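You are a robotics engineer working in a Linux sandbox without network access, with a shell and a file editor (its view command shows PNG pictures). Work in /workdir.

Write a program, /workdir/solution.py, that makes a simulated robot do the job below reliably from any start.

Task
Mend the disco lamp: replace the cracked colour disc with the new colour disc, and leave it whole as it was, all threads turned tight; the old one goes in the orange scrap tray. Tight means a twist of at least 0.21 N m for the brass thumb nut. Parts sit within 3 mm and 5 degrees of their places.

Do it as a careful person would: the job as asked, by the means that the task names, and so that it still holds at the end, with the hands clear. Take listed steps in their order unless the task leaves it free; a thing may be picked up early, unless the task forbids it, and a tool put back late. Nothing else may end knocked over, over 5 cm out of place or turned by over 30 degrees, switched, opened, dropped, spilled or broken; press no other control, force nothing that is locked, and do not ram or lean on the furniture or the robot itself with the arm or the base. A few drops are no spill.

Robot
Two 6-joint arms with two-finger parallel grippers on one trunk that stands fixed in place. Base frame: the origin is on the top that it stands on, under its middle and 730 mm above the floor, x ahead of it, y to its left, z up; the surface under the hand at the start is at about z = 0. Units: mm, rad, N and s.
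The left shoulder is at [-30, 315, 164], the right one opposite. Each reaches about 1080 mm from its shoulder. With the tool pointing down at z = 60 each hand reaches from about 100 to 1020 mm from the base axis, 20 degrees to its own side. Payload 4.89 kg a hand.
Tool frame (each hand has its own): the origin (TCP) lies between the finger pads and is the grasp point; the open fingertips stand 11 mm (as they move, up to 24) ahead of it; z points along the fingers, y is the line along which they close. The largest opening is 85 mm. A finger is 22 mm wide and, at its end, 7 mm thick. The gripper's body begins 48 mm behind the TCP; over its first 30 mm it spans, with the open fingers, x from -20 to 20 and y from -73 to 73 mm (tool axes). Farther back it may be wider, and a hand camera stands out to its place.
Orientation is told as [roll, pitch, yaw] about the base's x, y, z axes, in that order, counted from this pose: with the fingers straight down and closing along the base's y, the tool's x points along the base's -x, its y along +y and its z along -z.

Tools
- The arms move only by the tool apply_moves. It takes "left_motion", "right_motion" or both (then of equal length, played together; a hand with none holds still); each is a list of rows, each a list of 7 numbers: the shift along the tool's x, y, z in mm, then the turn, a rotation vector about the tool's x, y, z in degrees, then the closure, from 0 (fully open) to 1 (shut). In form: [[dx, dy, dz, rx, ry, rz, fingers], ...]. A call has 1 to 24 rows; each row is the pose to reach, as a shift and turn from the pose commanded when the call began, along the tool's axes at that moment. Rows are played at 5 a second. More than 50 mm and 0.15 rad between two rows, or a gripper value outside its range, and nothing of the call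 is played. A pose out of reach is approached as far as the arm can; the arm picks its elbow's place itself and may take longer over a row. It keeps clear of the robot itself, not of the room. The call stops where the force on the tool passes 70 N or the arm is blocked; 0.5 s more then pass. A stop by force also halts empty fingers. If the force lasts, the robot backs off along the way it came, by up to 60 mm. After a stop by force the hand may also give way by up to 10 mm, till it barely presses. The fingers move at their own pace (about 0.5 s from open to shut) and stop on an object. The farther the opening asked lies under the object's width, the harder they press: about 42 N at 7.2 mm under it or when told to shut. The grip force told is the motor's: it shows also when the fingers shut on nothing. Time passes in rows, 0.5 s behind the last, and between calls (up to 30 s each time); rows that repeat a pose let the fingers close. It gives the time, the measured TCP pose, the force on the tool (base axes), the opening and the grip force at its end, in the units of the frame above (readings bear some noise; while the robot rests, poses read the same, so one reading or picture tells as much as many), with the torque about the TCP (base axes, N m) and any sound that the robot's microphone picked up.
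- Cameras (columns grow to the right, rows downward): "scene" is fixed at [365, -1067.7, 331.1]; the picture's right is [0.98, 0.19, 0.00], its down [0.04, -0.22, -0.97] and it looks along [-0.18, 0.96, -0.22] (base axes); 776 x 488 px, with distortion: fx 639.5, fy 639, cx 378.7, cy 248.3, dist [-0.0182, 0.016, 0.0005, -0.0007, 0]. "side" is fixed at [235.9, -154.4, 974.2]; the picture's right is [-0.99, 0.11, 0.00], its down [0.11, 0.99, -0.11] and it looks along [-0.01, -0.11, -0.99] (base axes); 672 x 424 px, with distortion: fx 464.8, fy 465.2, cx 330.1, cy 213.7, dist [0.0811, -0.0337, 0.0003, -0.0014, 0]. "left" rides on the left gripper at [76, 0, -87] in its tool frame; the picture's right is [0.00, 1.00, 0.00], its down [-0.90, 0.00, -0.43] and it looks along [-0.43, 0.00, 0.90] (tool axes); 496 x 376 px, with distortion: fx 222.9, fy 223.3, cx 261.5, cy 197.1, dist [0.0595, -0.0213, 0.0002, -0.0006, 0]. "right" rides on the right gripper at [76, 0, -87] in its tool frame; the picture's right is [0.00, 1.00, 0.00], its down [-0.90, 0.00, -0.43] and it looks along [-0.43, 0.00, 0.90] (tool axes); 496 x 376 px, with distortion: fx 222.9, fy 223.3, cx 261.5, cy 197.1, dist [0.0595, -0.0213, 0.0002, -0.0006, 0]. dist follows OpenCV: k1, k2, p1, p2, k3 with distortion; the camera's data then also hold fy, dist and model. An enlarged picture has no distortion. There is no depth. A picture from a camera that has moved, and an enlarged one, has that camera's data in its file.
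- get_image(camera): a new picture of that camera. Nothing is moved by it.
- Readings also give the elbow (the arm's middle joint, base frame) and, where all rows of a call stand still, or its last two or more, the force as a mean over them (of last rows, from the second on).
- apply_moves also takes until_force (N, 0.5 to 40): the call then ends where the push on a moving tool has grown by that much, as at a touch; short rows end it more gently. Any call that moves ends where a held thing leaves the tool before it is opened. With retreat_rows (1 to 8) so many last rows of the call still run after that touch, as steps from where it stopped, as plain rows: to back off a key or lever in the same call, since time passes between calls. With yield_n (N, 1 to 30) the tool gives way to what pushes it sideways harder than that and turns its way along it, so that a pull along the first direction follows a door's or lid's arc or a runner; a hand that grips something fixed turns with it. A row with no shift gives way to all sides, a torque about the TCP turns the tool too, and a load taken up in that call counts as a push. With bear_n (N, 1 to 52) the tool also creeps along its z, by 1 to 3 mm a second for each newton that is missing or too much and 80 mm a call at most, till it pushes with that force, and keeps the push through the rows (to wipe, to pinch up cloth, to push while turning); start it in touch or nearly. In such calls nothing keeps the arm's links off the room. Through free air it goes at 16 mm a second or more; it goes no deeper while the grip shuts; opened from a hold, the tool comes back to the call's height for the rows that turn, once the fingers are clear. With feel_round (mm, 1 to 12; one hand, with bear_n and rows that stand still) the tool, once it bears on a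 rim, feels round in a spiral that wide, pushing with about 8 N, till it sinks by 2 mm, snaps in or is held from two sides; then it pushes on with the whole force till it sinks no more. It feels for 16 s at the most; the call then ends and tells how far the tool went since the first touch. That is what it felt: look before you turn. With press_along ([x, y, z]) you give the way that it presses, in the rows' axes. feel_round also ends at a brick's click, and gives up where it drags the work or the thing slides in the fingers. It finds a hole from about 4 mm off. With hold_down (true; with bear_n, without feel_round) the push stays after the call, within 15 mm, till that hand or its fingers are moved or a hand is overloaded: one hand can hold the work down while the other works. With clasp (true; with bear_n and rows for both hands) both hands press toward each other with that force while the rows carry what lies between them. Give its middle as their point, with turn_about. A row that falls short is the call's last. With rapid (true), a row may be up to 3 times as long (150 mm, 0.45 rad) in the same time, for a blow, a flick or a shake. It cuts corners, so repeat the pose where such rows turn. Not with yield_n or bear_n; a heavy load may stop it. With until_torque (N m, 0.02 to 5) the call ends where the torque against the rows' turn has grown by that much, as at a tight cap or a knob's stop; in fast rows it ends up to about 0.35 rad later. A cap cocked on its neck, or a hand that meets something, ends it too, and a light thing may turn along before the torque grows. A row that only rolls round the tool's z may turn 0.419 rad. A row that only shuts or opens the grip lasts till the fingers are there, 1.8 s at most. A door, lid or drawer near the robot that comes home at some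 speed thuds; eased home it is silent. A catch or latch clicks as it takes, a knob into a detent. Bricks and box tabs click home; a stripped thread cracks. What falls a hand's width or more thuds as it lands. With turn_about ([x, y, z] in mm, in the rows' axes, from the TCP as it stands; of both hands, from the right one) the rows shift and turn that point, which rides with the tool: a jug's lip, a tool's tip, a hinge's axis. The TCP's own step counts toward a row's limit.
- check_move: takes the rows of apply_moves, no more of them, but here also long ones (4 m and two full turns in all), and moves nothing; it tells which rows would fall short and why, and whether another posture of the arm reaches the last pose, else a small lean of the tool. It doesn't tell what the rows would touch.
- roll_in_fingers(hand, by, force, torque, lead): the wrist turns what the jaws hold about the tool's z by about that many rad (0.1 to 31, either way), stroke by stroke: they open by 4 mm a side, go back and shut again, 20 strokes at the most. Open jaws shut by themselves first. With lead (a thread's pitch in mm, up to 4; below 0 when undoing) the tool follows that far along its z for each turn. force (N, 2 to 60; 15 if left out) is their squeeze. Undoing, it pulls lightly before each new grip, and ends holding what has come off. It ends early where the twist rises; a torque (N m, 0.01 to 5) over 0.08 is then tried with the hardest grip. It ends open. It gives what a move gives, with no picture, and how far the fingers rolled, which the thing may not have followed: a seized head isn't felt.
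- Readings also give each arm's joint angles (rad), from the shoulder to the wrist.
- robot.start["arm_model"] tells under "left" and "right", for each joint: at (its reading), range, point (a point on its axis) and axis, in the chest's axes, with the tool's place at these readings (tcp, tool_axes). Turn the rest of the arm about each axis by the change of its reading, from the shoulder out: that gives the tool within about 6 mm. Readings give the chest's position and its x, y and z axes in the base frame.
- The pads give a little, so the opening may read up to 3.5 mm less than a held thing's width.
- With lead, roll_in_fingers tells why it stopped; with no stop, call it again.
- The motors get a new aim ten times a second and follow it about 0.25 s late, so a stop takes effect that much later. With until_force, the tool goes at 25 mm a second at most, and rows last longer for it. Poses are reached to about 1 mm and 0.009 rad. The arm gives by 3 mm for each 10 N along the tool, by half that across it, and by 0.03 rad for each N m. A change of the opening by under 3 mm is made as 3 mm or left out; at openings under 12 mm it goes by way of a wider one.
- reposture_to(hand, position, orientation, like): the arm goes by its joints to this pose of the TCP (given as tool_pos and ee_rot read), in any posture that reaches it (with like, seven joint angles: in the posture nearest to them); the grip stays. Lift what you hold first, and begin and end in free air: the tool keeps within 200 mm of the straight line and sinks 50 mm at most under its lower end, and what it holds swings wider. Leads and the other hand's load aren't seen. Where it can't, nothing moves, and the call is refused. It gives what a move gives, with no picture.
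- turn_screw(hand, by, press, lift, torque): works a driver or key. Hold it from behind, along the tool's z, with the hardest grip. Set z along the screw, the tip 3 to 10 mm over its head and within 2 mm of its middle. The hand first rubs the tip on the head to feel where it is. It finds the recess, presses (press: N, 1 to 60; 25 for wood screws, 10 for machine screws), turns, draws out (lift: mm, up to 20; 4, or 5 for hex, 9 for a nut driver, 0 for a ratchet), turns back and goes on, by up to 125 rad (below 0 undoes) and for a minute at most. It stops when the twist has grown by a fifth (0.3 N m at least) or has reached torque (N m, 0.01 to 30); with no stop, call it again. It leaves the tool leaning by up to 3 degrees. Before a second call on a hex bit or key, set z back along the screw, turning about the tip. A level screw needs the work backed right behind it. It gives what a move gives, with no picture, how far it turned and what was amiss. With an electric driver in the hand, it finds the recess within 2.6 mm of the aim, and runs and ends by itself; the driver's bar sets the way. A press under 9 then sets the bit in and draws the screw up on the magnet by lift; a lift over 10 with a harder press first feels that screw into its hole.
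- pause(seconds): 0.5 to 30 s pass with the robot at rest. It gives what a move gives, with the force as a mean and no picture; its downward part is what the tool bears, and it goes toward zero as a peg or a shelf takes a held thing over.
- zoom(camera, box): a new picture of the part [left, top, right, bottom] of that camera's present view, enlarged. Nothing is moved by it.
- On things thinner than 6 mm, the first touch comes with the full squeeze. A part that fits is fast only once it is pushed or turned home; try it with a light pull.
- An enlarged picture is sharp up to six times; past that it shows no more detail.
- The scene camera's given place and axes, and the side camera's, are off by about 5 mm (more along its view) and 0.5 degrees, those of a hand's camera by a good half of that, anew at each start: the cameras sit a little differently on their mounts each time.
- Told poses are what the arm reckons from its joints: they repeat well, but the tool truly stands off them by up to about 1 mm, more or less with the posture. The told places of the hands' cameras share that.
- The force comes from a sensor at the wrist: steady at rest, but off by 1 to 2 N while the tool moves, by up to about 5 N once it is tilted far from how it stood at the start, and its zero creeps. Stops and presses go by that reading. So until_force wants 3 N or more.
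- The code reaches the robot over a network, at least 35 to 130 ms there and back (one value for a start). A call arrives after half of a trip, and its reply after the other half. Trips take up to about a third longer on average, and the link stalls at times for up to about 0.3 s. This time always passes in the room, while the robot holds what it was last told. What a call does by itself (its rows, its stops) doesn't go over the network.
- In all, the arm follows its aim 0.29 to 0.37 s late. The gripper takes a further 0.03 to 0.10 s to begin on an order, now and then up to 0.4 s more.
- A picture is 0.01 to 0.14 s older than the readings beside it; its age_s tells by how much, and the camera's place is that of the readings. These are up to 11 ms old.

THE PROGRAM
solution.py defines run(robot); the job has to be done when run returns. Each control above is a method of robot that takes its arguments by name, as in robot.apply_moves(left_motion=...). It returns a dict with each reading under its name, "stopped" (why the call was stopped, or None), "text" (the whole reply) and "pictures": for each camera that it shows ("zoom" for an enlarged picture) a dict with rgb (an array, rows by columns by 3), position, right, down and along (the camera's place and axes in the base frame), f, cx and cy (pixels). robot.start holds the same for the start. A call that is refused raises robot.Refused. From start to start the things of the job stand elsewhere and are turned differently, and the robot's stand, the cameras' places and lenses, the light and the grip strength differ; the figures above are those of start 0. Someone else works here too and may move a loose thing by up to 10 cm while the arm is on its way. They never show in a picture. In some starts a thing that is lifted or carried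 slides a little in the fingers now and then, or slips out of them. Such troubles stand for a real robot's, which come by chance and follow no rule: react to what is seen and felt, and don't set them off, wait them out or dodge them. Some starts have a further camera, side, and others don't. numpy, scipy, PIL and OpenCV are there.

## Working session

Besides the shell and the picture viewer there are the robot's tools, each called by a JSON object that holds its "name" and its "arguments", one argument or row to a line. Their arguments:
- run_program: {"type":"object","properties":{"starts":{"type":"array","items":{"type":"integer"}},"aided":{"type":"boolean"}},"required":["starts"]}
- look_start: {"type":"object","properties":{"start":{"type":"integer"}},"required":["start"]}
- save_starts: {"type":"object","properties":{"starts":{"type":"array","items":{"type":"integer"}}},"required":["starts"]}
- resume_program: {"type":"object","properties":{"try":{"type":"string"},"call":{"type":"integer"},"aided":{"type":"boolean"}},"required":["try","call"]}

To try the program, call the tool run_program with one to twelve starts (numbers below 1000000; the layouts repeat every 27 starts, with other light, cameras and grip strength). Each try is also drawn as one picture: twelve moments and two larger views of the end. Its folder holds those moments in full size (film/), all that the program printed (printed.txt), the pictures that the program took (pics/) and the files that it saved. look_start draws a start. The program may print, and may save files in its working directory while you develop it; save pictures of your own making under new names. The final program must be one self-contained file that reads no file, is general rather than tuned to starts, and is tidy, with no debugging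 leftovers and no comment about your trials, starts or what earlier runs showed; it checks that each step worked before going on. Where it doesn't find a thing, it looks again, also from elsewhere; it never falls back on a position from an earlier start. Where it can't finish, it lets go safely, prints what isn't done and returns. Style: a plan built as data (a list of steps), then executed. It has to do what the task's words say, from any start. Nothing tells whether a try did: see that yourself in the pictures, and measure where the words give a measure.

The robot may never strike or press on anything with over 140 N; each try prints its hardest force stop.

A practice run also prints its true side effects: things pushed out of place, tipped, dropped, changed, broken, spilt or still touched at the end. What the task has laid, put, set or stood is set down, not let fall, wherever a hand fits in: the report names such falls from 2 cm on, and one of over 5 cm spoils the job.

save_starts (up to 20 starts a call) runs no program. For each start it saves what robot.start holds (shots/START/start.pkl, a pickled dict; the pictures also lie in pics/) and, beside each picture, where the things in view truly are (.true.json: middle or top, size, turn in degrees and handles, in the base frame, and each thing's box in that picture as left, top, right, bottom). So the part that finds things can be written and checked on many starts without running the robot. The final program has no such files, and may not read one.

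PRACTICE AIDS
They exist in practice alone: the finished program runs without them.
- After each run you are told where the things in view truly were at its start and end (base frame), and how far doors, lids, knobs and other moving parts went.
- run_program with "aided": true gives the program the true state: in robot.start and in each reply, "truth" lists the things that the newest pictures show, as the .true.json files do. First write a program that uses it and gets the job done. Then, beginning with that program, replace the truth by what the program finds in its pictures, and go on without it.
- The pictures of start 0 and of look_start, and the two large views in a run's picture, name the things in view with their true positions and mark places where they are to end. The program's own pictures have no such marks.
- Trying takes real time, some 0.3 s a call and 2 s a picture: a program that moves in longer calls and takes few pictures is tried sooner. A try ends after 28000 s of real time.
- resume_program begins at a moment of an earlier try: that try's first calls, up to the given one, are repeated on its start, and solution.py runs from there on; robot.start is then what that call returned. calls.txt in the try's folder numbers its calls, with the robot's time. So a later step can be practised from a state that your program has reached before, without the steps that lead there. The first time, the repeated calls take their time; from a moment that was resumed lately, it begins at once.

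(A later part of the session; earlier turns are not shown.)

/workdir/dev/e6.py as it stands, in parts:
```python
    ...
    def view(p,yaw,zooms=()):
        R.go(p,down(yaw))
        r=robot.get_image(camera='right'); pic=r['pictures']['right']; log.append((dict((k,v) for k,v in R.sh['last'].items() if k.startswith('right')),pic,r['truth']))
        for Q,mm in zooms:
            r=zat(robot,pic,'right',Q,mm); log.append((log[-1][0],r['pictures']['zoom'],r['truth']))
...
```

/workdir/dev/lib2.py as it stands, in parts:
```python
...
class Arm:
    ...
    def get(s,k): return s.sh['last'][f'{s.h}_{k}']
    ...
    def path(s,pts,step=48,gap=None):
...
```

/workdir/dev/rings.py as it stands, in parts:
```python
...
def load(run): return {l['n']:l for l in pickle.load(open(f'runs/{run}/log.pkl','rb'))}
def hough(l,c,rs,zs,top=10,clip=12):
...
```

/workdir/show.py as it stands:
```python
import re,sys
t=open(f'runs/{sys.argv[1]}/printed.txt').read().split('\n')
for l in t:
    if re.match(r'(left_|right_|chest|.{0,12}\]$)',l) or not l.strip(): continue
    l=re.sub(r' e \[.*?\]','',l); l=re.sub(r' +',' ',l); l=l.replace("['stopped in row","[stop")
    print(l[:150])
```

View /workdir/pics/m1.png

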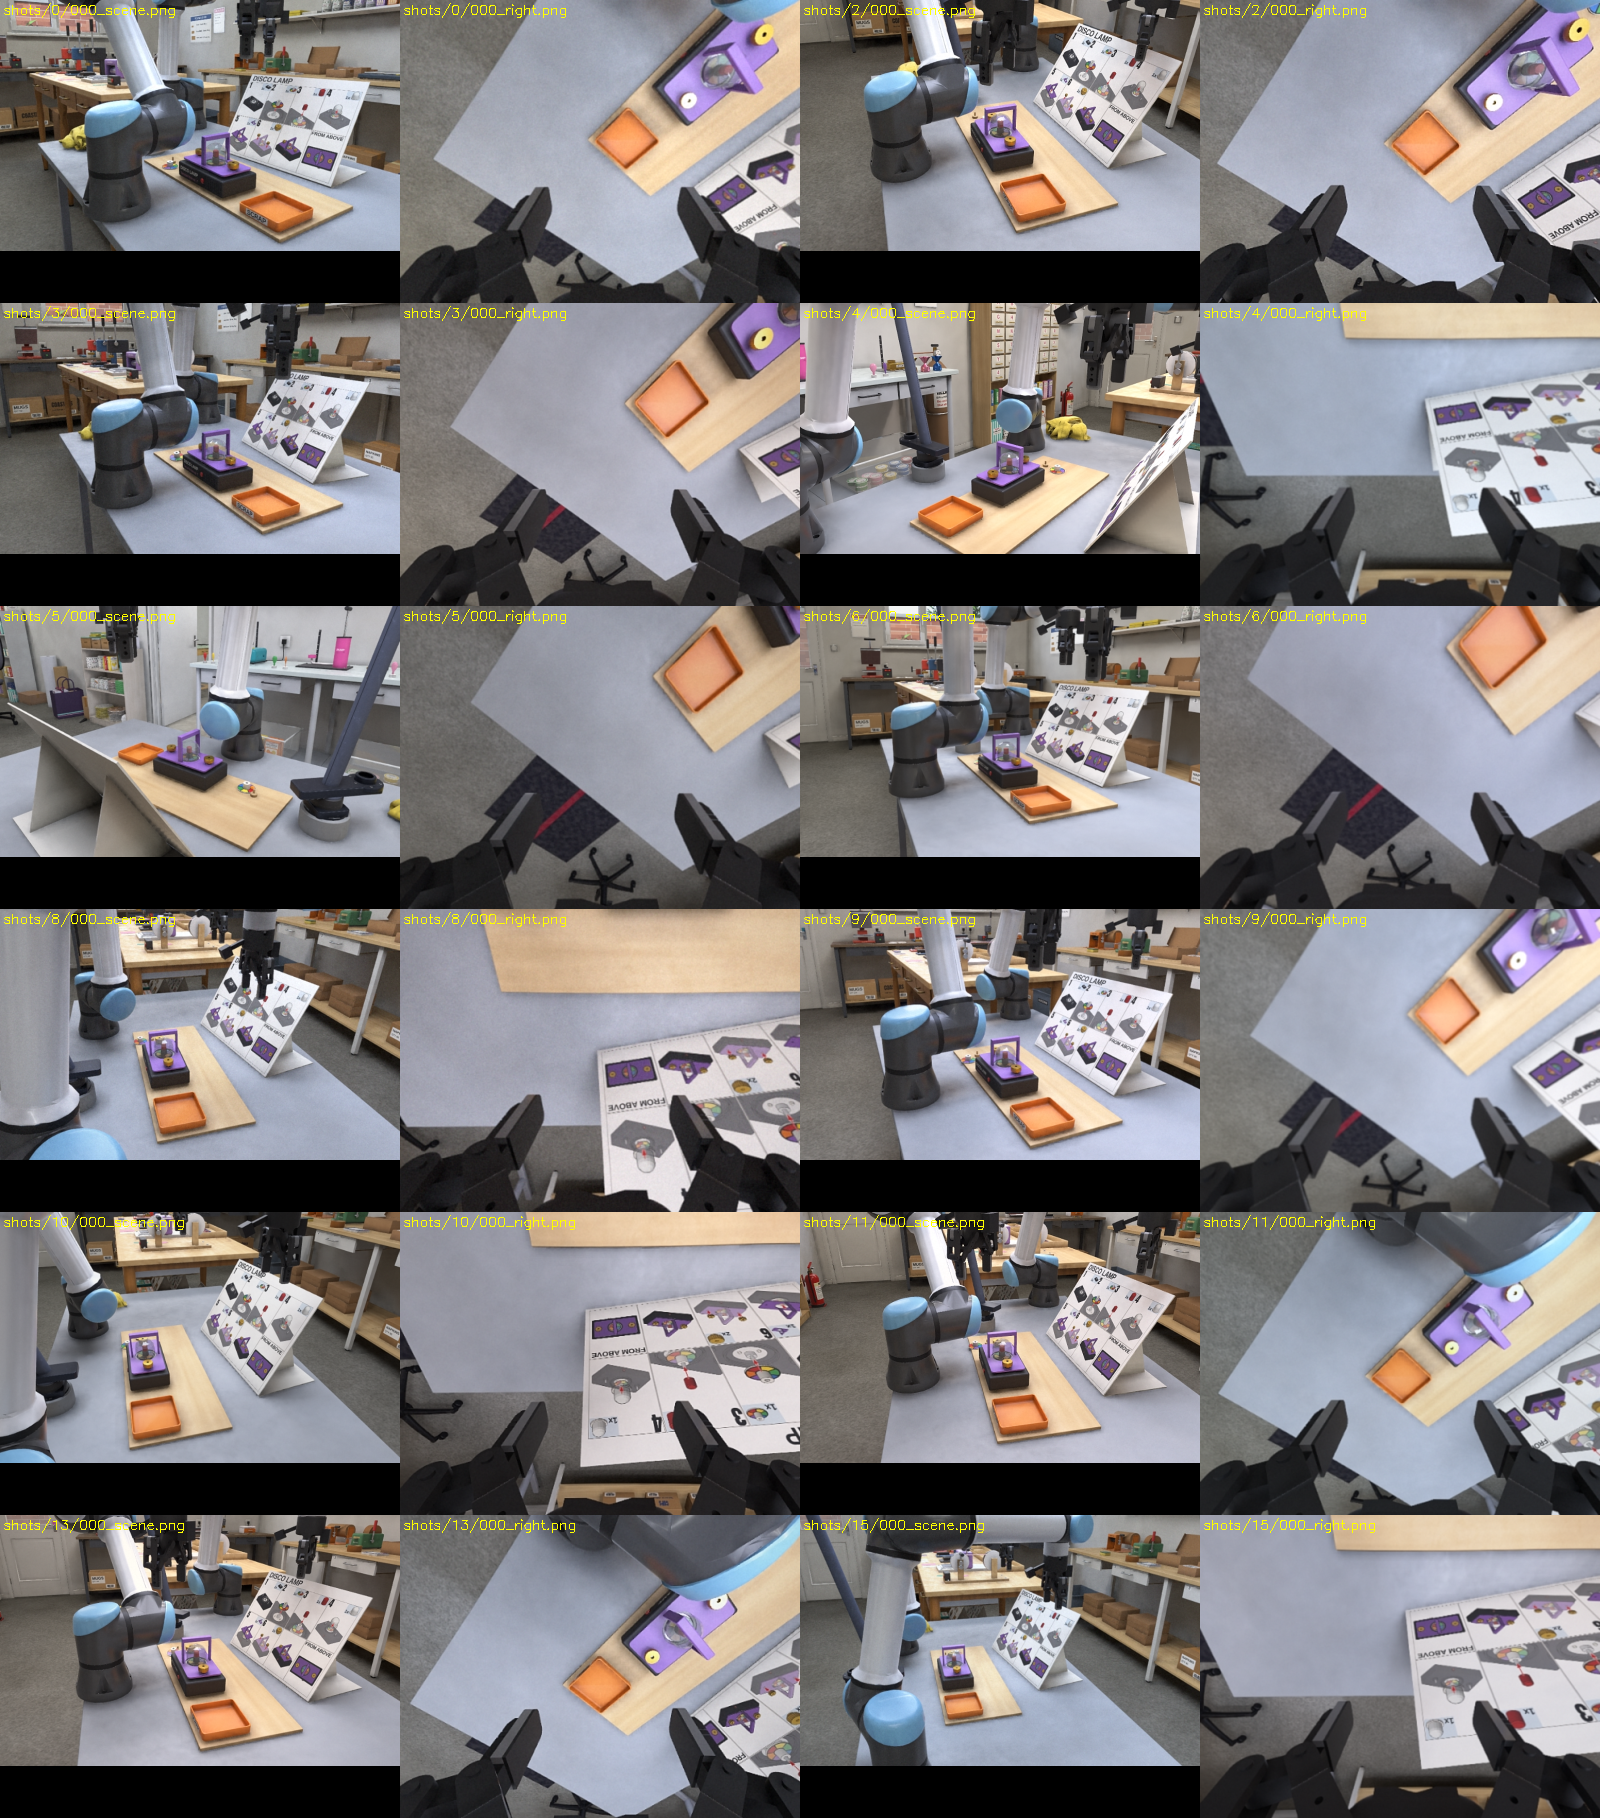

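```bash
cd /workdir; cat > dev/see.py <<'E'
import cv2
import numpy as np
from scipy.optimize import least_squares
from scipy.spatial.transform import Rotation

UP = np.array([0.0, 0.0, 1.0])


def unit(v):
    return np.asarray(v, float) / np.linalg.norm(v)


def about_z(degrees):
    return Rotation.from_euler("z", degrees, degrees=True).as_matrix()


def swing(a, b):
    """The least rotation that takes direction a to direction b."""
    n = np.cross(a, b)
    size = np.linalg.norm(n)
    return Rotation.from_rotvec(n / max(size, 1e-12) * np.arctan2(size, a @ b)).as_matrix()


class View:
    """A picture with its camera; fix is the camera's mounting error (shift and turn)."""

    def __init__(self, picture, fix=np.zeros(6)):
        self.picture = picture
        self.focal = np.array([picture["f"], picture.get("fy", picture["f"])])
        self.middle = np.array([picture["cx"], picture["cy"]])
        self.dist = picture.get("dist", [0] * 5)
        axes = Rotation.from_matrix(np.column_stack([picture[k] for k in ("right", "down", "along")]))
        self.place = picture["position"] + axes.apply(fix[:3])
        self.axes = (axes * Rotation.from_rotvec(fix[3:])).as_matrix()

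    def depth(self, points):
        return (points - self.place) @ self.axes[:, 2]

    def pixel(self, points):
        q = (points - self.place) @ self.axes
        x, y = (np.clip(q[..., i] / np.maximum(q[..., 2], 1e-3), -1.6, 1.6) for i in (0, 1))
        k1, k2, p1, p2, k3 = self.dist
        r = x * x + y * y
        grow = 1 + r * (k1 + r * (k2 + r * k3))
        bent = [x * grow + 2 * p1 * x * y + p2 * (r + 2 * x * x), y * grow + p1 * (r + 2 * y * y) + 2 * p2 * x * y]
        return np.stack(bent, -1) * self.focal + self.middle

    def sample(self, image, points, border=cv2.BORDER_CONSTANT):
        return cv2.remap(image, self.pixel(points).astype(np.float32), None, cv2.INTER_LINEAR, borderMode=border)

    def tones(self):
        """The picture on a scale that shows edges in shade as well as in light."""
        return cv2.GaussianBlur(np.log(self.picture["rgb"].astype(np.float32) + 25), (0, 0), 1.0)


def grid(middle, axes, half, step):
    """A square of points about middle, along the first two of the axes."""
    line = np.arange(-round(half / step), round(half / step) + 1) * step
    return middle + line[None, :, None] * axes[:, 0] + line[:, None, None] * axes[:, 1]


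def spokes(view, top, axis, arc):
    """Directions round the axis, over an arc (degrees, counted from the camera's side)."""
    side = unit(np.cross(axis, view.place - top))
    angles = np.radians(np.arange(arc[0] + 2.5, arc[1], 5))[:, None]
    return np.cos(angles) * np.cross(side, axis) + np.sin(angles) * side


def hunt_rings(view, rings, top, axis, reach):
    """The place within reach of top at which edges follow the rings best."""
    step = max(0.2, reach / 70)
    axes, tones, n = swing(UP, axis), view.tones(), round(reach / step)
    score = np.zeros((2 * n + 1, 2 * n + 1))
    for radius, under, arc in rings:
        flat = view.sample(tones, grid(top - under * axis, axes, reach + radius + 2 * step, step), cv2.BORDER_REPLICATE)
        flat = cv2.GaussianBlur(flat, (0, 0), 1.0)
        gx, gy = cv2.Sobel(flat, -1, 1, 0), cv2.Sobel(flat, -1, 0, 1)
        for x, y, _ in spokes(view, top, axis, arc)[::2] @ axes:
            i, j = (len(flat) // 2 - n + round(radius * d / step) for d in (y, x))
            window = np.s_[i:i + 2 * n + 1, j:j + 2 * n + 1]
            across = np.linalg.norm(gx[window] * x + gy[window] * y, axis=2)
            along = np.linalg.norm(gx[window] * y - gy[window] * x, axis=2)
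            score += np.maximum(across - along, 0) / (across + 0.3)
    return grid(top, axes, reach, step)[np.unravel_index(score.argmax(), score.shape)]


def fit_rings(view, rings, top, axis, loose_height=0.0, loose_tilt=0.0, spans=(0.9, 0.5, 0.3)):
    """Fit coaxial rings to the picture's edges: top, axis and the share of the rings that is seen.

    The height (mm) and the tilt (degrees) stay within about their loose figures of those given.
    """
    tones, axes = view.tones(), swing(UP, axis)
    ways = [spokes(view, top, axis, arc) for _, _, arc in rings]
    shape = np.vstack([radius * way - under * axis for (radius, under, _), way in zip(rings, ways)])
    tangents = np.cross(axis, np.vstack(ways))
    scale = view.focal[0] / view.depth(top)
    near = max(0.1, 0.8 / scale)

    def pose(x):
        return top + axes @ (x[:3] * [1, 1, loose_height]), Rotation.from_rotvec(
            axes[:, :2] @ x[3:] * loose_tilt, degrees=True).as_matrix()

    def outline(x, shift=0):
        place, turn = pose(x)
        return view.pixel(place + (shape + shift) @ turn.T)

    x = np.zeros(5)
    for span in spans:
        at = outline(x)
        normal = (outline(x, 0.1 * tangents) - at)[:, ::-1] * [1, -1]
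        normal /= np.linalg.norm(normal, axis=1, keepdims=True)
        offsets = np.linspace(-1, 1, 41) * max(span * scale, 3)
        line = at[:, None] + offsets[:, None] * normal[:, None]
        ahead, behind = (cv2.remap(tones, (line + s * normal[:, None]).astype(np.float32), None, cv2.INTER_CUBIC,
                                   borderMode=cv2.BORDER_REPLICATE) for s in (1, -1))
        slope = np.linalg.norm(ahead - behind, axis=2)
        best = slope.argmax(1)
        edges = at + offsets[best, None] * normal
        clear = (best > 0) & (best < 40) & (slope.max(1) > 0.02)

        def misses(x):
            return clear * np.sum((outline(x) - edges) * normal, axis=1) / scale

        x = least_squares(lambda x: np.r_[misses(x), x[2:] * near], x, loss="cauchy", f_scale=max(near, span / 4)).x
    place, turn = pose(x)
    return place, turn @ axis, np.mean(clear & (abs(misses(x)) < near))
E
cat > dev/t1.py <<'E'
import sys,pickle; sys.path.insert(0,'dev')
from see import *
np.set_printoptions(precision=2,suppress=True,linewidth=200)
ALL=(0,360); NEAR=(-75,75); FAR=(100,260)
M=dict(nut=[(3.33,0,ALL),(13.2,0,ALL)], stud=[(2.0,0,ALL),(3,1,FAR)], disc=[(3.4,0,ALL),(9,0,ALL),(23.4,14.5,NEAR)], dome=[(36,0,ALL)],cap=[(6.25,0,ALL),(7.5,1.3,FAR),(7.5,16,NEAR)],
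 spindle=[(2,0,ALL),(3,1,FAR)],mirror=[(26,0,ALL)],hub=[(9,0,ALL)])
for run,c,a in (('012_start1',(262.44,-261.44),-44.893),('013_start7',(250.52,80.17),-90.114)):
    L=pickle.load(open(f'runs/{run}/log.pkl','rb')); c=np.array([*c,0]); Rz=about_z(a); print(run)
    def go(l,m,p,reach=6,**k):
        v=View(l['pic'],l['fix']); p=c+Rz@p; t=hunt_rings(v,M[m],p,UP,reach); r=fit_rings(v,M[m],t,UP); f=fit_rings(v,M[m],r[0],UP,3,5)
        print(l['n'],l['tag'],m,'z',l['p'][2],(r[0]-c)@Rz,round(r[2],2),'| free',(f[0]-c)@Rz,np.degrees(f[1]@Rz)[:2],round(f[2],2))
    k=0
    for l in L:
        z='fy' not in l['pic']; t=l['tag']
        if not z: continue
        if t=='stud': go(l,'stud',[68*(1-2*(k%2)),0,77]); k+=1
        if t=='dome on': go(l,'dome',[0,0,61.5])
        if t=='cap on': go(l,'cap',[0,0,97])
        if t in('old on','new on'): go(l,'hub',[0,0,80]); go(l,'spindle',[0,0,91],3)
        if t=='bare': go(l,'spindle',[0,0,91]); go(l,'mirror',[0,0,54.6])
E
python3 dev/t1.py
```

```text
012_start1
11 stud stud z 189.6 [68.24  0.18 77.  ] 0.73 | free [67.52 -0.65 78.99] [5.05 5.59] 0.7
12 stud stud z 189.6 [-67.63  -0.08  77.  ] 0.74 | free [-66.3   -1.57  80.68] [-5.46  5.67] 0.7
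32 dome on dome z 159.5 [ 0.54  0.12 61.5 ] 1.0 | free [ 0.56  0.16 61.43] [0.14 0.19] 1.0
34 stud stud z 159.5 [68.47  0.51 77.  ] 0.66 | free [68.06  0.03 77.93] [3.21 3.55] 0.77
35 stud stud z 159.5 [-67.4    0.23  77.  ] 0.73 | free [-66.35  -0.98  79.5 ] [-3.47  3.78] 0.72
37 dome on dome z 85.7 [ 0.49 -0.04 61.5 ] 0.83 | free [ 0.51  0.15 61.04] [0.07 0.07] 0.89
54 cap on cap z 144.8 [ 0.67  0.14 97.  ] 0.54 | free [ 0.6   0.74 96.04] [-0.18  1.38] 0.66
55 cap on cap z 144.8 [ 0.54 -0.05 97.  ] 0.39 | free [ 0.54  1.22 95.07] [0.01 1.71] 0.65
78 old on hub z 134.8 [ 0.55  0.13 80.  ] 0.86 | free [ 0.55  0.08 80.11] [-0.15  0.18] 0.88
78 old on spindle z 134.8 [ 0.61  0.12 91.  ] 0.65 | free [ 0.62 -0.83 92.54] [-5.72  5.16] 0.72
95 bare spindle z 139.2 [ 0.76  0.34 91.  ] 0.51 | free [  0.75 -19.86 125.33] [-1.45 16.2 ] 0.54
95 bare mirror z 139.2 [ 0.71  0.26 54.6 ] 0.97 | free [ 0.71  0.45 54.2 ] [-0.    0.05] 0.94
96 bare spindle z 139.2 [ 0.68  0.39 91.  ] 0.85 | free [  0.88  -8.59 106.46] [-5.55  5.62] 0.59
96 bare mirror z 139.2 [ 0.64  0.22 54.6 ] 0.44 | free [ 0.66  0.59 53.66] [ 0.02 -1.05] 0.62
97 stud stud z 139.2 [68.6   0.43 77.  ] 0.63 | free [68.64  0.47 76.84] [2.69 2.78] 0.72
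98 stud stud z 139.2 [-67.34   0.08  77.  ] 0.71 | free [-66.34  -1.06  79.1 ] [-3.07  2.59] 0.67
103 bare spindle z 199.7 [ 0.69  0.17 91.  ] 0.66 | free [ 0.54  0.17 91.39] [ 0.19 -0.51] 0.66
103 bare mirror z 199.7 [ 0.69  0.27 54.6 ] 1.0 | free [ 0.96  0.27 53.78] [ 0.19 -0.09] 0.99
119 new on hub z 136.4 [ 0.63  0.76 80.  ] 0.99 | free [ 0.63  0.23 80.98] [ 0.19 -0.05] 0.99
119 new on spindle z 136.4 [ 0.57  0.29 91.  ] 0.65 | free [  0.82 -12.15 112.48] [-9.88  4.28] 0.5
137 cap on cap z 148.1 [ 0.67  0.32 97.  ] 0.31 | free [ 0.71  1.47 95.2 ] [0.09 1.53] 0.64
147 dome on dome z 156.5 [ 0.74 -0.28 61.5 ] 1.0 | free [ 0.75 -0.14 61.17] [0.07 0.14] 1.0
161 stud stud z 192.4 [68.37  0.43 77.  ] 0.73 | free [67.43 -0.64 79.63] [5.29 5.88] 0.7
162 stud stud z 192.4 [-67.41   0.15  77.  ] 0.71 | free [-65.9   -1.58  81.34] [-5.29  6.04] 0.69
013_start7
11 stud stud z 189.4 [67.98  0.51 77.  ] 0.7 | free [67.34 -0.16 78.74] [4.91 5.45] 0.66
12 stud stud z 189.4 [-68.24   0.45  77.  ] 0.72 | free [-66.96  -0.94  80.67] [-5.54  5.93] 0.72
32 dome on dome z 160.1 [-0.18  0.32 61.5 ] 1.0 | free [-0.19  0.31 61.59] [-0.12  0.49] 1.0
34 stud stud z 160.1 [67.88  0.65 77.  ] 0.65 | free [67.35  0.09 78.19] [3.6  3.84] 0.78
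35 stud stud z 160.1 [-68.43   0.63  77.  ] 0.68 | free [-67.49  -0.42  79.31] [-3.49  4.31] 0.77
37 dome on dome z 85.8 [-0.08  0.26 61.5 ] 0.92 | free [-0.07  0.28 61.43] [0.03 0.34] 0.9
54 cap on cap z 144.9 [-0.16  0.48 97.  ] 0.41 | free [-0.12  1.14 96.  ] [-0.   1.9] 0.62
55 cap on cap z 144.9 [-0.4   0.65 97.  ] 0.26 | free [-0.19  1.42 95.56] [-0.24  1.96] 0.63
78 old on hub z 135.3 [-0.13  0.52 80.  ] 0.81 | free [-0.13  0.18 80.7 ] [0.13 0.49] 0.81
78 old on spindle z 135.3 [-0.02  0.63 91.  ] 0.64 | free [-0.05 -1.04 93.91] [-2.09  7.09] 0.72
95 bare spindle z 139.6 [-0.13  0.57 91.  ] 0.61 | free [ -0.56 -19.6  128.07] [-2.24 17.46] 0.63
95 bare mirror z 139.6 [-0.19  0.24 54.6 ] 0.96 | free [-0.19  0.36 54.4 ] [-0.04  0.73] 0.99
96 bare spindle z 139.6 [-0.23  0.54 91.  ] 0.88 | free [ -0.62  -9.32 109.32] [4.91 7.4 ] 0.6
96 bare mirror z 139.6 [-0.26  0.11 54.6 ] 0.58 | free [-0.26  0.46 54.16] [-0.07  0.42] 0.68
97 stud stud z 139.6 [67.91  0.37 77.  ] 0.65 | free [67.61  0.05 77.56] [3.33 3.39] 0.77
98 stud stud z 139.6 [-68.33   0.38  77.  ] 0.68 | free [-67.44  -0.61  78.92] [-3.48  3.38] 0.73
103 bare spindle z 200.0 [ 3.43  0.53 91.  ] 0.36 | free [ -3.07   0.35 108.42] [21.73  1.98] 0.64
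103 bare mirror z 200.0 [-0.41  0.   54.6 ] 0.74 | free [-0.03 -0.01 53.38] [ 0.58 -0.05] 0.99
119 new on hub z 136.7 [-0.22  0.32 80.  ] 0.89 | free [-0.22 -0.15 80.96] [0.17 0.38] 0.9
119 new on spindle z 136.7 [-0.06  0.46 91.  ] 0.74 | free [-0.1  -1.46 94.45] [-0.2   5.74] 0.7
137 cap on cap z 147.9 [-0.4   0.77 97.  ] 0.24 | free [-0.22  1.59 95.49] [0.06 2.  ] 0.62
147 dome on dome z 156.2 [-0.51  0.45 61.5 ] 0.89 | free [-0.5   0.6  61.18] [0.1 0.6] 1.0
161 stud stud z 191.9 [67.86  0.06 77.  ] 0.72 | free [66.97 -0.88 79.51] [4.95 5.86] 0.68
162 stud stud z 191.9 [-68.25   0.18  77.  ] 0.72 | free [-66.97  -1.23  80.79] [-5.22  6.24] 0.68
```

```bash
cd /workdir; cat > dev/t2.py <<'E'
import sys,pickle; sys.path.insert(0,'dev')
import see, rings as H
from see import *
ALL=(0,360)
def rel(l,first,p,rs,zs,top=7,reach=8):
    v=View(l['pic'],l['fix']); t=hunt_rings(v,first,np.array(p,float),UP,reach); t,_,q=fit_rings(v,first,t,UP); print('top',t,q)
    H.hough(l,t[:2],rs,zs,top)
for run,c,a,o in (('012_start1',(262.44,-261.44),-44.893,(0.58,0.15)),('013_start7',(250.52,80.17),-90.114,(-0.18,0.35))):
    L=pickle.load(open(f'runs/{run}/log.pkl','rb')); c=np.array([*c,0]); Rz=about_z(a); print('=====',run)
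    tag=lambda s:[l for l in L if l['tag']==s and 'fy' not in l['pic']]
    tr=lambda l,n:[t for t in l['truth'] if n in t['name']][0]['centre']
    H.hough(tag('cap on')[1],(c+Rz@[*o,0])[:2],np.arange(5,10,0.04),np.arange(77,100,0.1),5)
    l=tag('cap parked')[0]; rel(l,[(6.26,0,ALL)],[*tr(l,'cap')[:2],25],np.arange(5,10,0.04),np.arange(6,27,0.1),4)
    l=tag('new')[0]; rel(l,[(3.4,0,ALL),(9,0,ALL)],[*tr(l,'new')[:2],27],np.arange(8,26,0.05),np.arange(6,28,0.1),9)
    l=tag('stud')[2]; rel(l,[(2,0,ALL)],c+Rz@[68,0,77],np.arange(1.5,13,0.04),np.arange(52,78,0.1),8)
    l=tag('stud')[0]; rel(l,[(2,0,ALL)],c+Rz@[68,0,77],np.arange(3.2,6,0.04),np.arange(58,68,0.1),3)
    l=tag('dome parked')[0]; rel(l,[(36,0,ALL)],[*tr(l,'dome')[:2],16.3],np.arange(24,38,0.05),np.arange(6,25,0.1),5)
    l=tag('nut parked')[0]; rel(l,[(3.33,0,ALL)],l['p']*[1,1,0]+[0,0,27],np.arange(12,15,0.04),np.arange(10,28,0.1),4)
E
python3 dev/t2.py
```

```text
===== 012_start1
55 cap on
   r 7.52 z 95.10 s 0.80  877747888888888888886577
   r 6.00 z 96.60 s 0.57  777545654346654445655667
   r 6.24 z 97.30 s 0.57  676533213788888731335666
   r 9.04 z 79.80 s 0.53  774468887111111268886456
   r 8.52 z 97.30 s 0.53  777385151257776414148467
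top [ 358.07 -342.5    25.  ] 0.5
75 cap parked
   r 6.00 z 24.40 s 0.77  888887778777777766567788
   r 7.52 z 22.90 s 0.74  666678777877777887887656
   r 7.56 z 8.50 s 0.52  888756652112111126656788
   r 8.72 z 11.30 s 0.39  888544233211101142223378
top [183.13 -95.11  27.  ] 1.0
107 new
   r 23.45 z 12.30 s 0.92  999999999999999998888999
   r 9.00 z 27.00 s 0.91  999998999999999998888999
   r 23.90 z 11.40 s 0.88  888898789999999998789888
   r 22.20 z 12.40 s 0.83  996888699969996888577889
   r 23.55 z 10.00 s 0.80  888878967869987874787887
   r 23.15 z 10.70 s 0.79  889988568969987885268998
   r 22.55 z 14.10 s 0.78  886885479999999996257879
   r 24.00 z 9.20 s 0.75  664689886869887866888755
   r 24.65 z 9.90 s 0.71  655454687998889988845554
top [ 311.34 -309.4    77.  ] 0.9166666666666666
34 stud
   r 2.02 z 77.00 s 0.89  999888888889999988888899
   r 3.02 z 75.50 s 0.70  342346888889998888874646
   r 3.14 z 61.80 s 0.68  888888884113342557889999
   r 3.14 z 68.70 s 0.56  252238784226873547887742
   r 2.54 z 76.40 s 0.53  223223457898888873113554
   r 3.14 z 64.70 s 0.52  453148884224333548886535
   r 3.14 z 65.80 s 0.50  242448783233462447885634
   r 3.18 z 63.90 s 0.50  223258684223322558887743
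top [ 310.93 -309.48   77.  ] 1.0
11 stud
   r 4.08 z 65.10 s 0.75  888888888533953488888888
   r 3.72 z 66.10 s 0.65  567634788425873478875887
   r 3.20 z 65.10 s 0.62  558886686332122349888887
top [ 428.39 -263.62   16.3 ] 1.0
51 dome parked
   r 35.90 z 16.30 s 0.90  999999997888888888999999
   r 26.60 z 16.20 s 0.88  888888888899988999999888
   r 27.85 z 13.20 s 0.71  665552678888878998655666
   r 37.35 z 13.10 s 0.65  555553587887788888624455
   r 25.80 z 11.40 s 0.61  778887643334334455578887
top [ 522.2 -348.2   27. ] 1.0
8 nut parked
   r 13.24 z 27.00 s 0.80  876665678888888778899998
   r 13.92 z 25.60 s 0.63  223437778888888777886312
   r 12.00 z 11.40 s 0.45  787644410113941102455588
   r 13.88 z 16.40 s 0.45  887654621111010002875678
===== 013_start7
55 cap on
   r 7.48 z 95.70 s 0.81  787748888888888889886577
   r 5.96 z 97.30 s 0.56  777666765445554555422367
   r 6.32 z 98.10 s 0.56  777642214888778861121356
   r 8.96 z 79.90 s 0.56  775468996111111268885567
   r 7.52 z 81.00 s 0.53  777777752111112125777777
top [260.78 -44.58  25.  ] 0.375
75 cap parked
   r 6.04 z 24.40 s 0.66  888766566677777644354578
   r 7.56 z 22.80 s 0.65  556656666777777776666544
   r 6.24 z 25.10 s 0.61  877777763357777742123578
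   r 7.28 z 22.10 s 0.53  456531112477774346887544
top [326.93 284.82  27.  ] 1.0
107 new
   r 23.60 z 12.10 s 0.93  999999999999999999888999
   r 9.05 z 27.00 s 0.93  999999999999999999988999
   r 24.00 z 11.20 s 0.90  999999789999999998888888
   r 22.30 z 12.20 s 0.84  888699968887999698858897
   r 23.70 z 10.00 s 0.79  899988974786999553787888
   r 22.65 z 13.90 s 0.78  888687469999999984347896
   r 23.25 z 10.40 s 0.77  889987337886999786337999
   r 24.15 z 9.10 s 0.75  664689896686999547889865
   r 24.85 z 9.40 s 0.72  656664588999889988745555
top [251.05  12.26  77.  ] 0.8888888888888888
34 stud
   r 2.02 z 77.00 s 0.90  999998888889999998988899
   r 3.02 z 75.40 s 0.74  344236899999998888984757
   r 3.10 z 61.50 s 0.71  999999983221342668889999
   r 3.18 z 74.90 s 0.69  332238789989998888786742
   r 2.54 z 60.10 s 0.60  889982223213233278779999
   r 2.62 z 76.20 s 0.59  432235557899988883113676
   r 2.10 z 59.20 s 0.58  878952412213455247777998
   r 3.10 z 68.60 s 0.57  341348882206683758896735
top [250.91  12.18  77.  ] 1.0
11 stud
   r 4.12 z 65.00 s 0.75  888887888514874577888888
   r 3.20 z 63.90 s 0.63  878888794212214449678888
   r 3.20 z 62.40 s 0.62  888856684212236549558888
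top [366.9  -37.35  16.3 ] 0.9861111111111112
51 dome parked
   r 35.95 z 16.20 s 0.90  999999998888888888999999
   r 26.65 z 16.20 s 0.88  888888888889988999988888
   r 27.95 z 13.00 s 0.68  556553568888878998645555
   r 37.50 z 12.80 s 0.64  454544478888888888524554
   r 25.95 z 11.80 s 0.60  778877765423224355468887
top [ 371.48 -164.29   27.  ] 1.0
8 nut parked
   r 13.20 z 27.00 s 0.82  876765777888888888999998
   r 13.76 z 26.00 s 0.66  334336778888888778885433
   r 14.04 z 16.80 s 0.48  777766741121111113765677
   r 14.16 z 17.50 s 0.47  777656732111111104765677
```

```bash
cd /workdir; cat > dev/t3.py <<'E'
import sys,pickle; sys.path.insert(0,'dev')
from see import *
np.set_printoptions(precision=2,suppress=True,linewidth=200)
ALL=(0,360); NEAR=(-60,60); FAR=(120,240)
M=dict(nut=[(3.33,0,ALL),(13.2,0,ALL)], disc=[(3.4,0,ALL),(9,0,ALL),(23.5,14.85,NEAR),(22.25,14.8,NEAR)], dome=[(36,0,NEAR),(36,0,FAR),(26.6,0,ALL)],cap=[(6,0,ALL),(7.5,1.55,ALL),(7.5,16,NEAR)],hole=[(4.1,0,ALL)])
for run in ('012_start1','013_start7'):
    L=pickle.load(open(f'runs/{run}/log.pkl','rb')); print(run)
    def go(l,m,p,reach=6,**k):
        v=View(l['pic'],l['fix']); R=l['R']; ax=-R[:,2]; p=l['p']+R@p; t=hunt_rings(v,M[m],p,ax,reach); r=fit_rings(v,M[m],t,ax); f=fit_rings(v,M[m],r[0],ax,2,4)
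        print(l['n'],l['tag'],m,'z',l['p'][2],(r[0]-l['p'])@R,round(r[2],2),'| free',(f[0]-l['p'])@R,np.degrees(f[1]@R)[:2],round(f[2],2))
    k=0
    for l in L:
        z='fy' not in l['pic']; t=l['tag']
        if not z: continue
        if t=='dome held': go(l,'dome',[0,0,25])
        if t=='cap held': go(l,'cap',[0,0,11])
        if t in('old held','new held'): go(l,'disc',[0,0,12])
        if t=='nut held': go(l,'nut',[0,0,14.3])
        if t=='guard held': go(l,'hole',[0,68*(1-2*(k%2))*-1,82.3]); k+=1
E
python3 dev/t3.py;  python3 show.py 013_start7 | grep -E 'n (10[6-9]|11[0-8]) ' -A1| cut -c1-135
```

```text
012_start1
21 guard held hole z 217.6 [  0.64 -68.    82.3 ] 0.53 | free [ -2.47 -70.72  88.68] [-1.11 -1.29] 0.86
22 guard held hole z 217.6 [ 1.19 67.4  82.3 ] 0.53 | free [-1.54 69.83 87.92] [-1.53  1.04] 0.86
39 dome held dome z 86.2 [ 0.43 -0.08 25.  ] 0.39 | free [-1.43 -0.72 28.19] [ 2.05 -0.11] 0.71
43 dome held dome z 140.7 [ 0.6   0.55 25.  ] 0.46 | free [-1.7  -0.28 28.67] [ 2.15 -0.09] 0.82
59 cap held cap z 107.7 [-0.05 -0.3  11.  ] 0.74 | free [-0.03 -0.3  10.94] [-0.45  0.08] 0.74
67 cap held cap z 142.9 [ 0.13 -0.41 11.  ] 0.7 | free [-0.24 -0.41 11.47] [-0.37  0.03] 0.75
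81 old held disc z 92.4 [ 0.25 -0.41 12.  ] 0.48 | free [-0.37 -0.43 13.01] [0.02 0.32] 0.69
85 old held disc z 136.6 [ 0.31 -0.34 12.  ] 0.68 | free [-0.22 -0.34 12.79] [0.12 0.35] 0.8
111 new held disc z 68.5 [-0.74 -0.65 12.  ] 0.71 | free [-0.25 -0.64 11.28] [ 0.43 -0.11] 0.77
114 new held disc z 136.5 [-0.57 -0.14 12.  ] 0.7 | free [-0.12 -0.15 11.37] [ 0.47 -0.34] 0.71
124 cap held cap z 138.2 [-0.47 -0.24 11.  ] 0.63 | free [-1.14 -0.25 11.87] [-0.3  -0.35] 0.74
127 cap held cap z 109.0 [-0.4  -0.53 11.  ] 0.67 | free [-0.58 -0.55 11.21] [-0.38 -0.42] 0.71
142 dome held dome z 140.3 [ 0.94 -1.6  25.  ] 0.49 | free [ 0.61 -1.46 25.58] [-0.34 -1.16] 0.54
155 guard held hole z 169.2 [  0.38 -68.11  82.3 ] 0.38 | free [ -5.55 -73.7   95.69] [0.76 1.28] 0.88
156 guard held hole z 169.2 [ 0.83 67.17 82.3 ] 0.33 | free [-4.06 71.28 93.16] [-0.16  1.1 ] 0.94
168 nut held nut z 130.0 [-0.2 -0.4 14.3] 0.89 | free [-0.72 -0.4  14.96] [ 0.1  -0.03] 0.9
232 nut held nut z 130.5 [ 0.23 -0.38 14.3 ] 0.84 | free [ 0.26 -0.37 14.24] [-0.84  0.13] 0.92
013_start7
21 guard held hole z 217.6 [  0.08 -67.52  82.3 ] 0.35 | free [ -2.43 -69.87  88.48] [-1.79 -1.93] 0.89
22 guard held hole z 217.6 [-0.2  68.59 82.3 ] 0.39 | free [-2.61 70.74 88.01] [-1.31  0.69] 0.86
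39 dome held dome z 86.5 [-0.55  0.76 25.  ] 0.36 | free [-2.47  0.02 28.86] [ 2.26 -0.  ] 0.72
43 dome held dome z 141.0 [-0.09  1.2  25.  ] 0.48 | free [-2.22  0.37 28.76] [ 2.4  -0.14] 0.78
59 cap held cap z 107.4 [-0.9  0.4 11. ] 0.63 | free [-0.1   0.42  9.86] [-0.46  0.02] 0.73
67 cap held cap z 142.7 [ 0.04  0.69 11.  ] 0.65 | free [ 0.18  0.69 10.78] [-0.71 -0.1 ] 0.71
81 old held disc z 92.2 [-0.63  0.64 12.  ] 0.69 | free [-0.65  0.61 12.03] [-0.1 -0.6] 0.72
85 old held disc z 137.3 [-0.4  0.2 12. ] 0.79 | free [-0.32  0.18 11.89] [-0.12 -0.44] 0.81
111 new held disc z 69.2 [-0.54  0.52 12.  ] 0.76 | free [-0.13  0.52 11.36] [ 0.11 -0.77] 0.81
114 new held disc z 137.1 [-0.21  0.17 12.  ] 0.71 | free [ 0.29  0.2  11.22] [-0.08 -0.73] 0.78
124 cap held cap z 137.5 [-1.6   0.84 11.  ] 0.52 | free [-0.79  0.85  9.84] [-0.59  0.21] 0.73
127 cap held cap z 108.0 [-1.57  0.47 11.  ] 0.5 | free [-0.74  0.49  9.82] [-0.65  0.24] 0.68
142 dome held dome z 140.4 [ 1.52  0.67 25.  ] 0.3 | free [ 1.15  0.67 25.77] [ 1.75 -0.04] 0.4
155 guard held hole z 169.0 [ -0.35 -67.61  82.3 ] 0.39 | free [ -4.88 -71.88  92.22] [-0.77 -0.33] 0.83
156 guard held hole z 169.0 [-0.99 68.59 82.3 ] 0.4 | free [-4.84 72.32 91.25] [0.47 0.56] 0.97
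168 nut held nut z 129.9 [-0.46  0.58 14.3 ] 0.87 | free [-0.26  0.58 14.02] [-0.02  0.01] 0.9
228 nut held nut z 130.3 [ 0.19  0.35 14.3 ] 0.9 | free [ 0.79  0.36 13.47] [-0.59 -0.52] 0.95
go n 106 t 285.6 p [324.4 284. 85.5] rot [-0.1 0.2 0.2] F [-0.2, -0.5, 1.0] T [0.1, -0.03, 0.01] w 29.5 g 0.1 
 found [326.93 284.82 3.44] 1.0 1.0
go n 108 t 287.1 p [327. 285.3 39.1] rot [0.1 0.1 0.1] F [0.0, -0.8, 1.2] T [0.16, 0.02, 0.02] w 29.5 g 0.1 
jaw n 109 t 288.3 p [327. 285.4 39.1] rot [0.1 0. 0.1] F [0.1, -0.7, 0.8] T [0.15, 0.03, 0.02] w 17.3 g 44.3 
go n 110 t 289.3 p [326.4 285.1 69.2] rot [0.1 0.1 0.1] F [-0.1, -0.4, 0.4] T [0.09, 0.0, 0.01] w 17.3 g 43.5 
 TRUE new colour disc [325.0, 285.0, 48.0] -16.0 1 [39.0, 58.0]
over n 112 t 291.8 p [250.1 80.2 137.1] rot [0. 0.1 0.1] F [-0.3, -0.4, 0.6] T [0.09, -0.02, 0.01] w 17.3 g 43.5 
go n 115 t 293.0 p [250.5 79.8 125.4] rot [0. 0. 0.1] F [0.6, -1.0, 1.3] T [0.18, 0.1, -0.01] w 17.3 g 43.8 
insert n 116 t 294.5 p [250.5 80.2 119.1] rot [0. 0.1 0.1] F [-0.2, 0.0, 0.4] T [0.03, -0.03, 0.0] w 16.9 g 43.8 [stop 4 (left hand): t
jaw n 117 t 295.7 p [250.5 80.2 118.9] rot [0.1 0.1 0.1] F [-0.2, 0.3, 0.9] T [0.0, -0.02, 0.01] w 29.5 g 0.1 
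go n 118 t 296.6 p [250.3 80.3 136.7] rot [0. 0. 0.1] F [0.0, 0.1, 0.5] T [0.01, 0.03, 0.0] w 29.9 g 0.1 
 TRUE new colour disc [250.0, 80.0, 71.0] -25.0 0 [62.0, 80.0]
```

```bash
cd /workdir; cat > dev/t4.py <<'E'
import sys,pickle; sys.path.insert(0,'dev')
from see import *
ALL=(0,360); NEAR=(-60,60); FAR=(120,240)
def draw(v,rings,top,ax,s=2):
    im=cv2.resize(v.picture['rgb'][...,::-1],None,fx=s,fy=s,interpolation=cv2.INTER_CUBIC)
    for r,u,arc in rings:
        for p in v.pixel(top-u*ax+r*spokes(v,top,ax,arc)): cv2.circle(im,tuple(int(round(x)) for x in (p+.5)*s-.5),1,(0,255,0),-1)
    return im
if __name__=='__main__':
  out=[]
  for run in ('012_start1','013_start7'):
    L=pickle.load(open(f'runs/{run}/log.pkl','rb')); row=[]
    for l in L:
        if l['n'] in (43,142):
            v=View(l['pic'],l['fix']); R=l['R']; print(l['pic']['rgb'].shape)
            row.append(draw(v,[(36,0,ALL),(26.6,0,ALL),(36,7.2,NEAR)],l['p']+R@[0,0,25.1],-R[:,2],1.5))
    out.append(np.hstack(row))
  cv2.imwrite('pics/m1.png',np.vstack(out))
E
python3 dev/t4.py
```

```text
(375, 496, 3)
(375, 496, 3)
(375, 496, 3)
(375, 496, 3)
```

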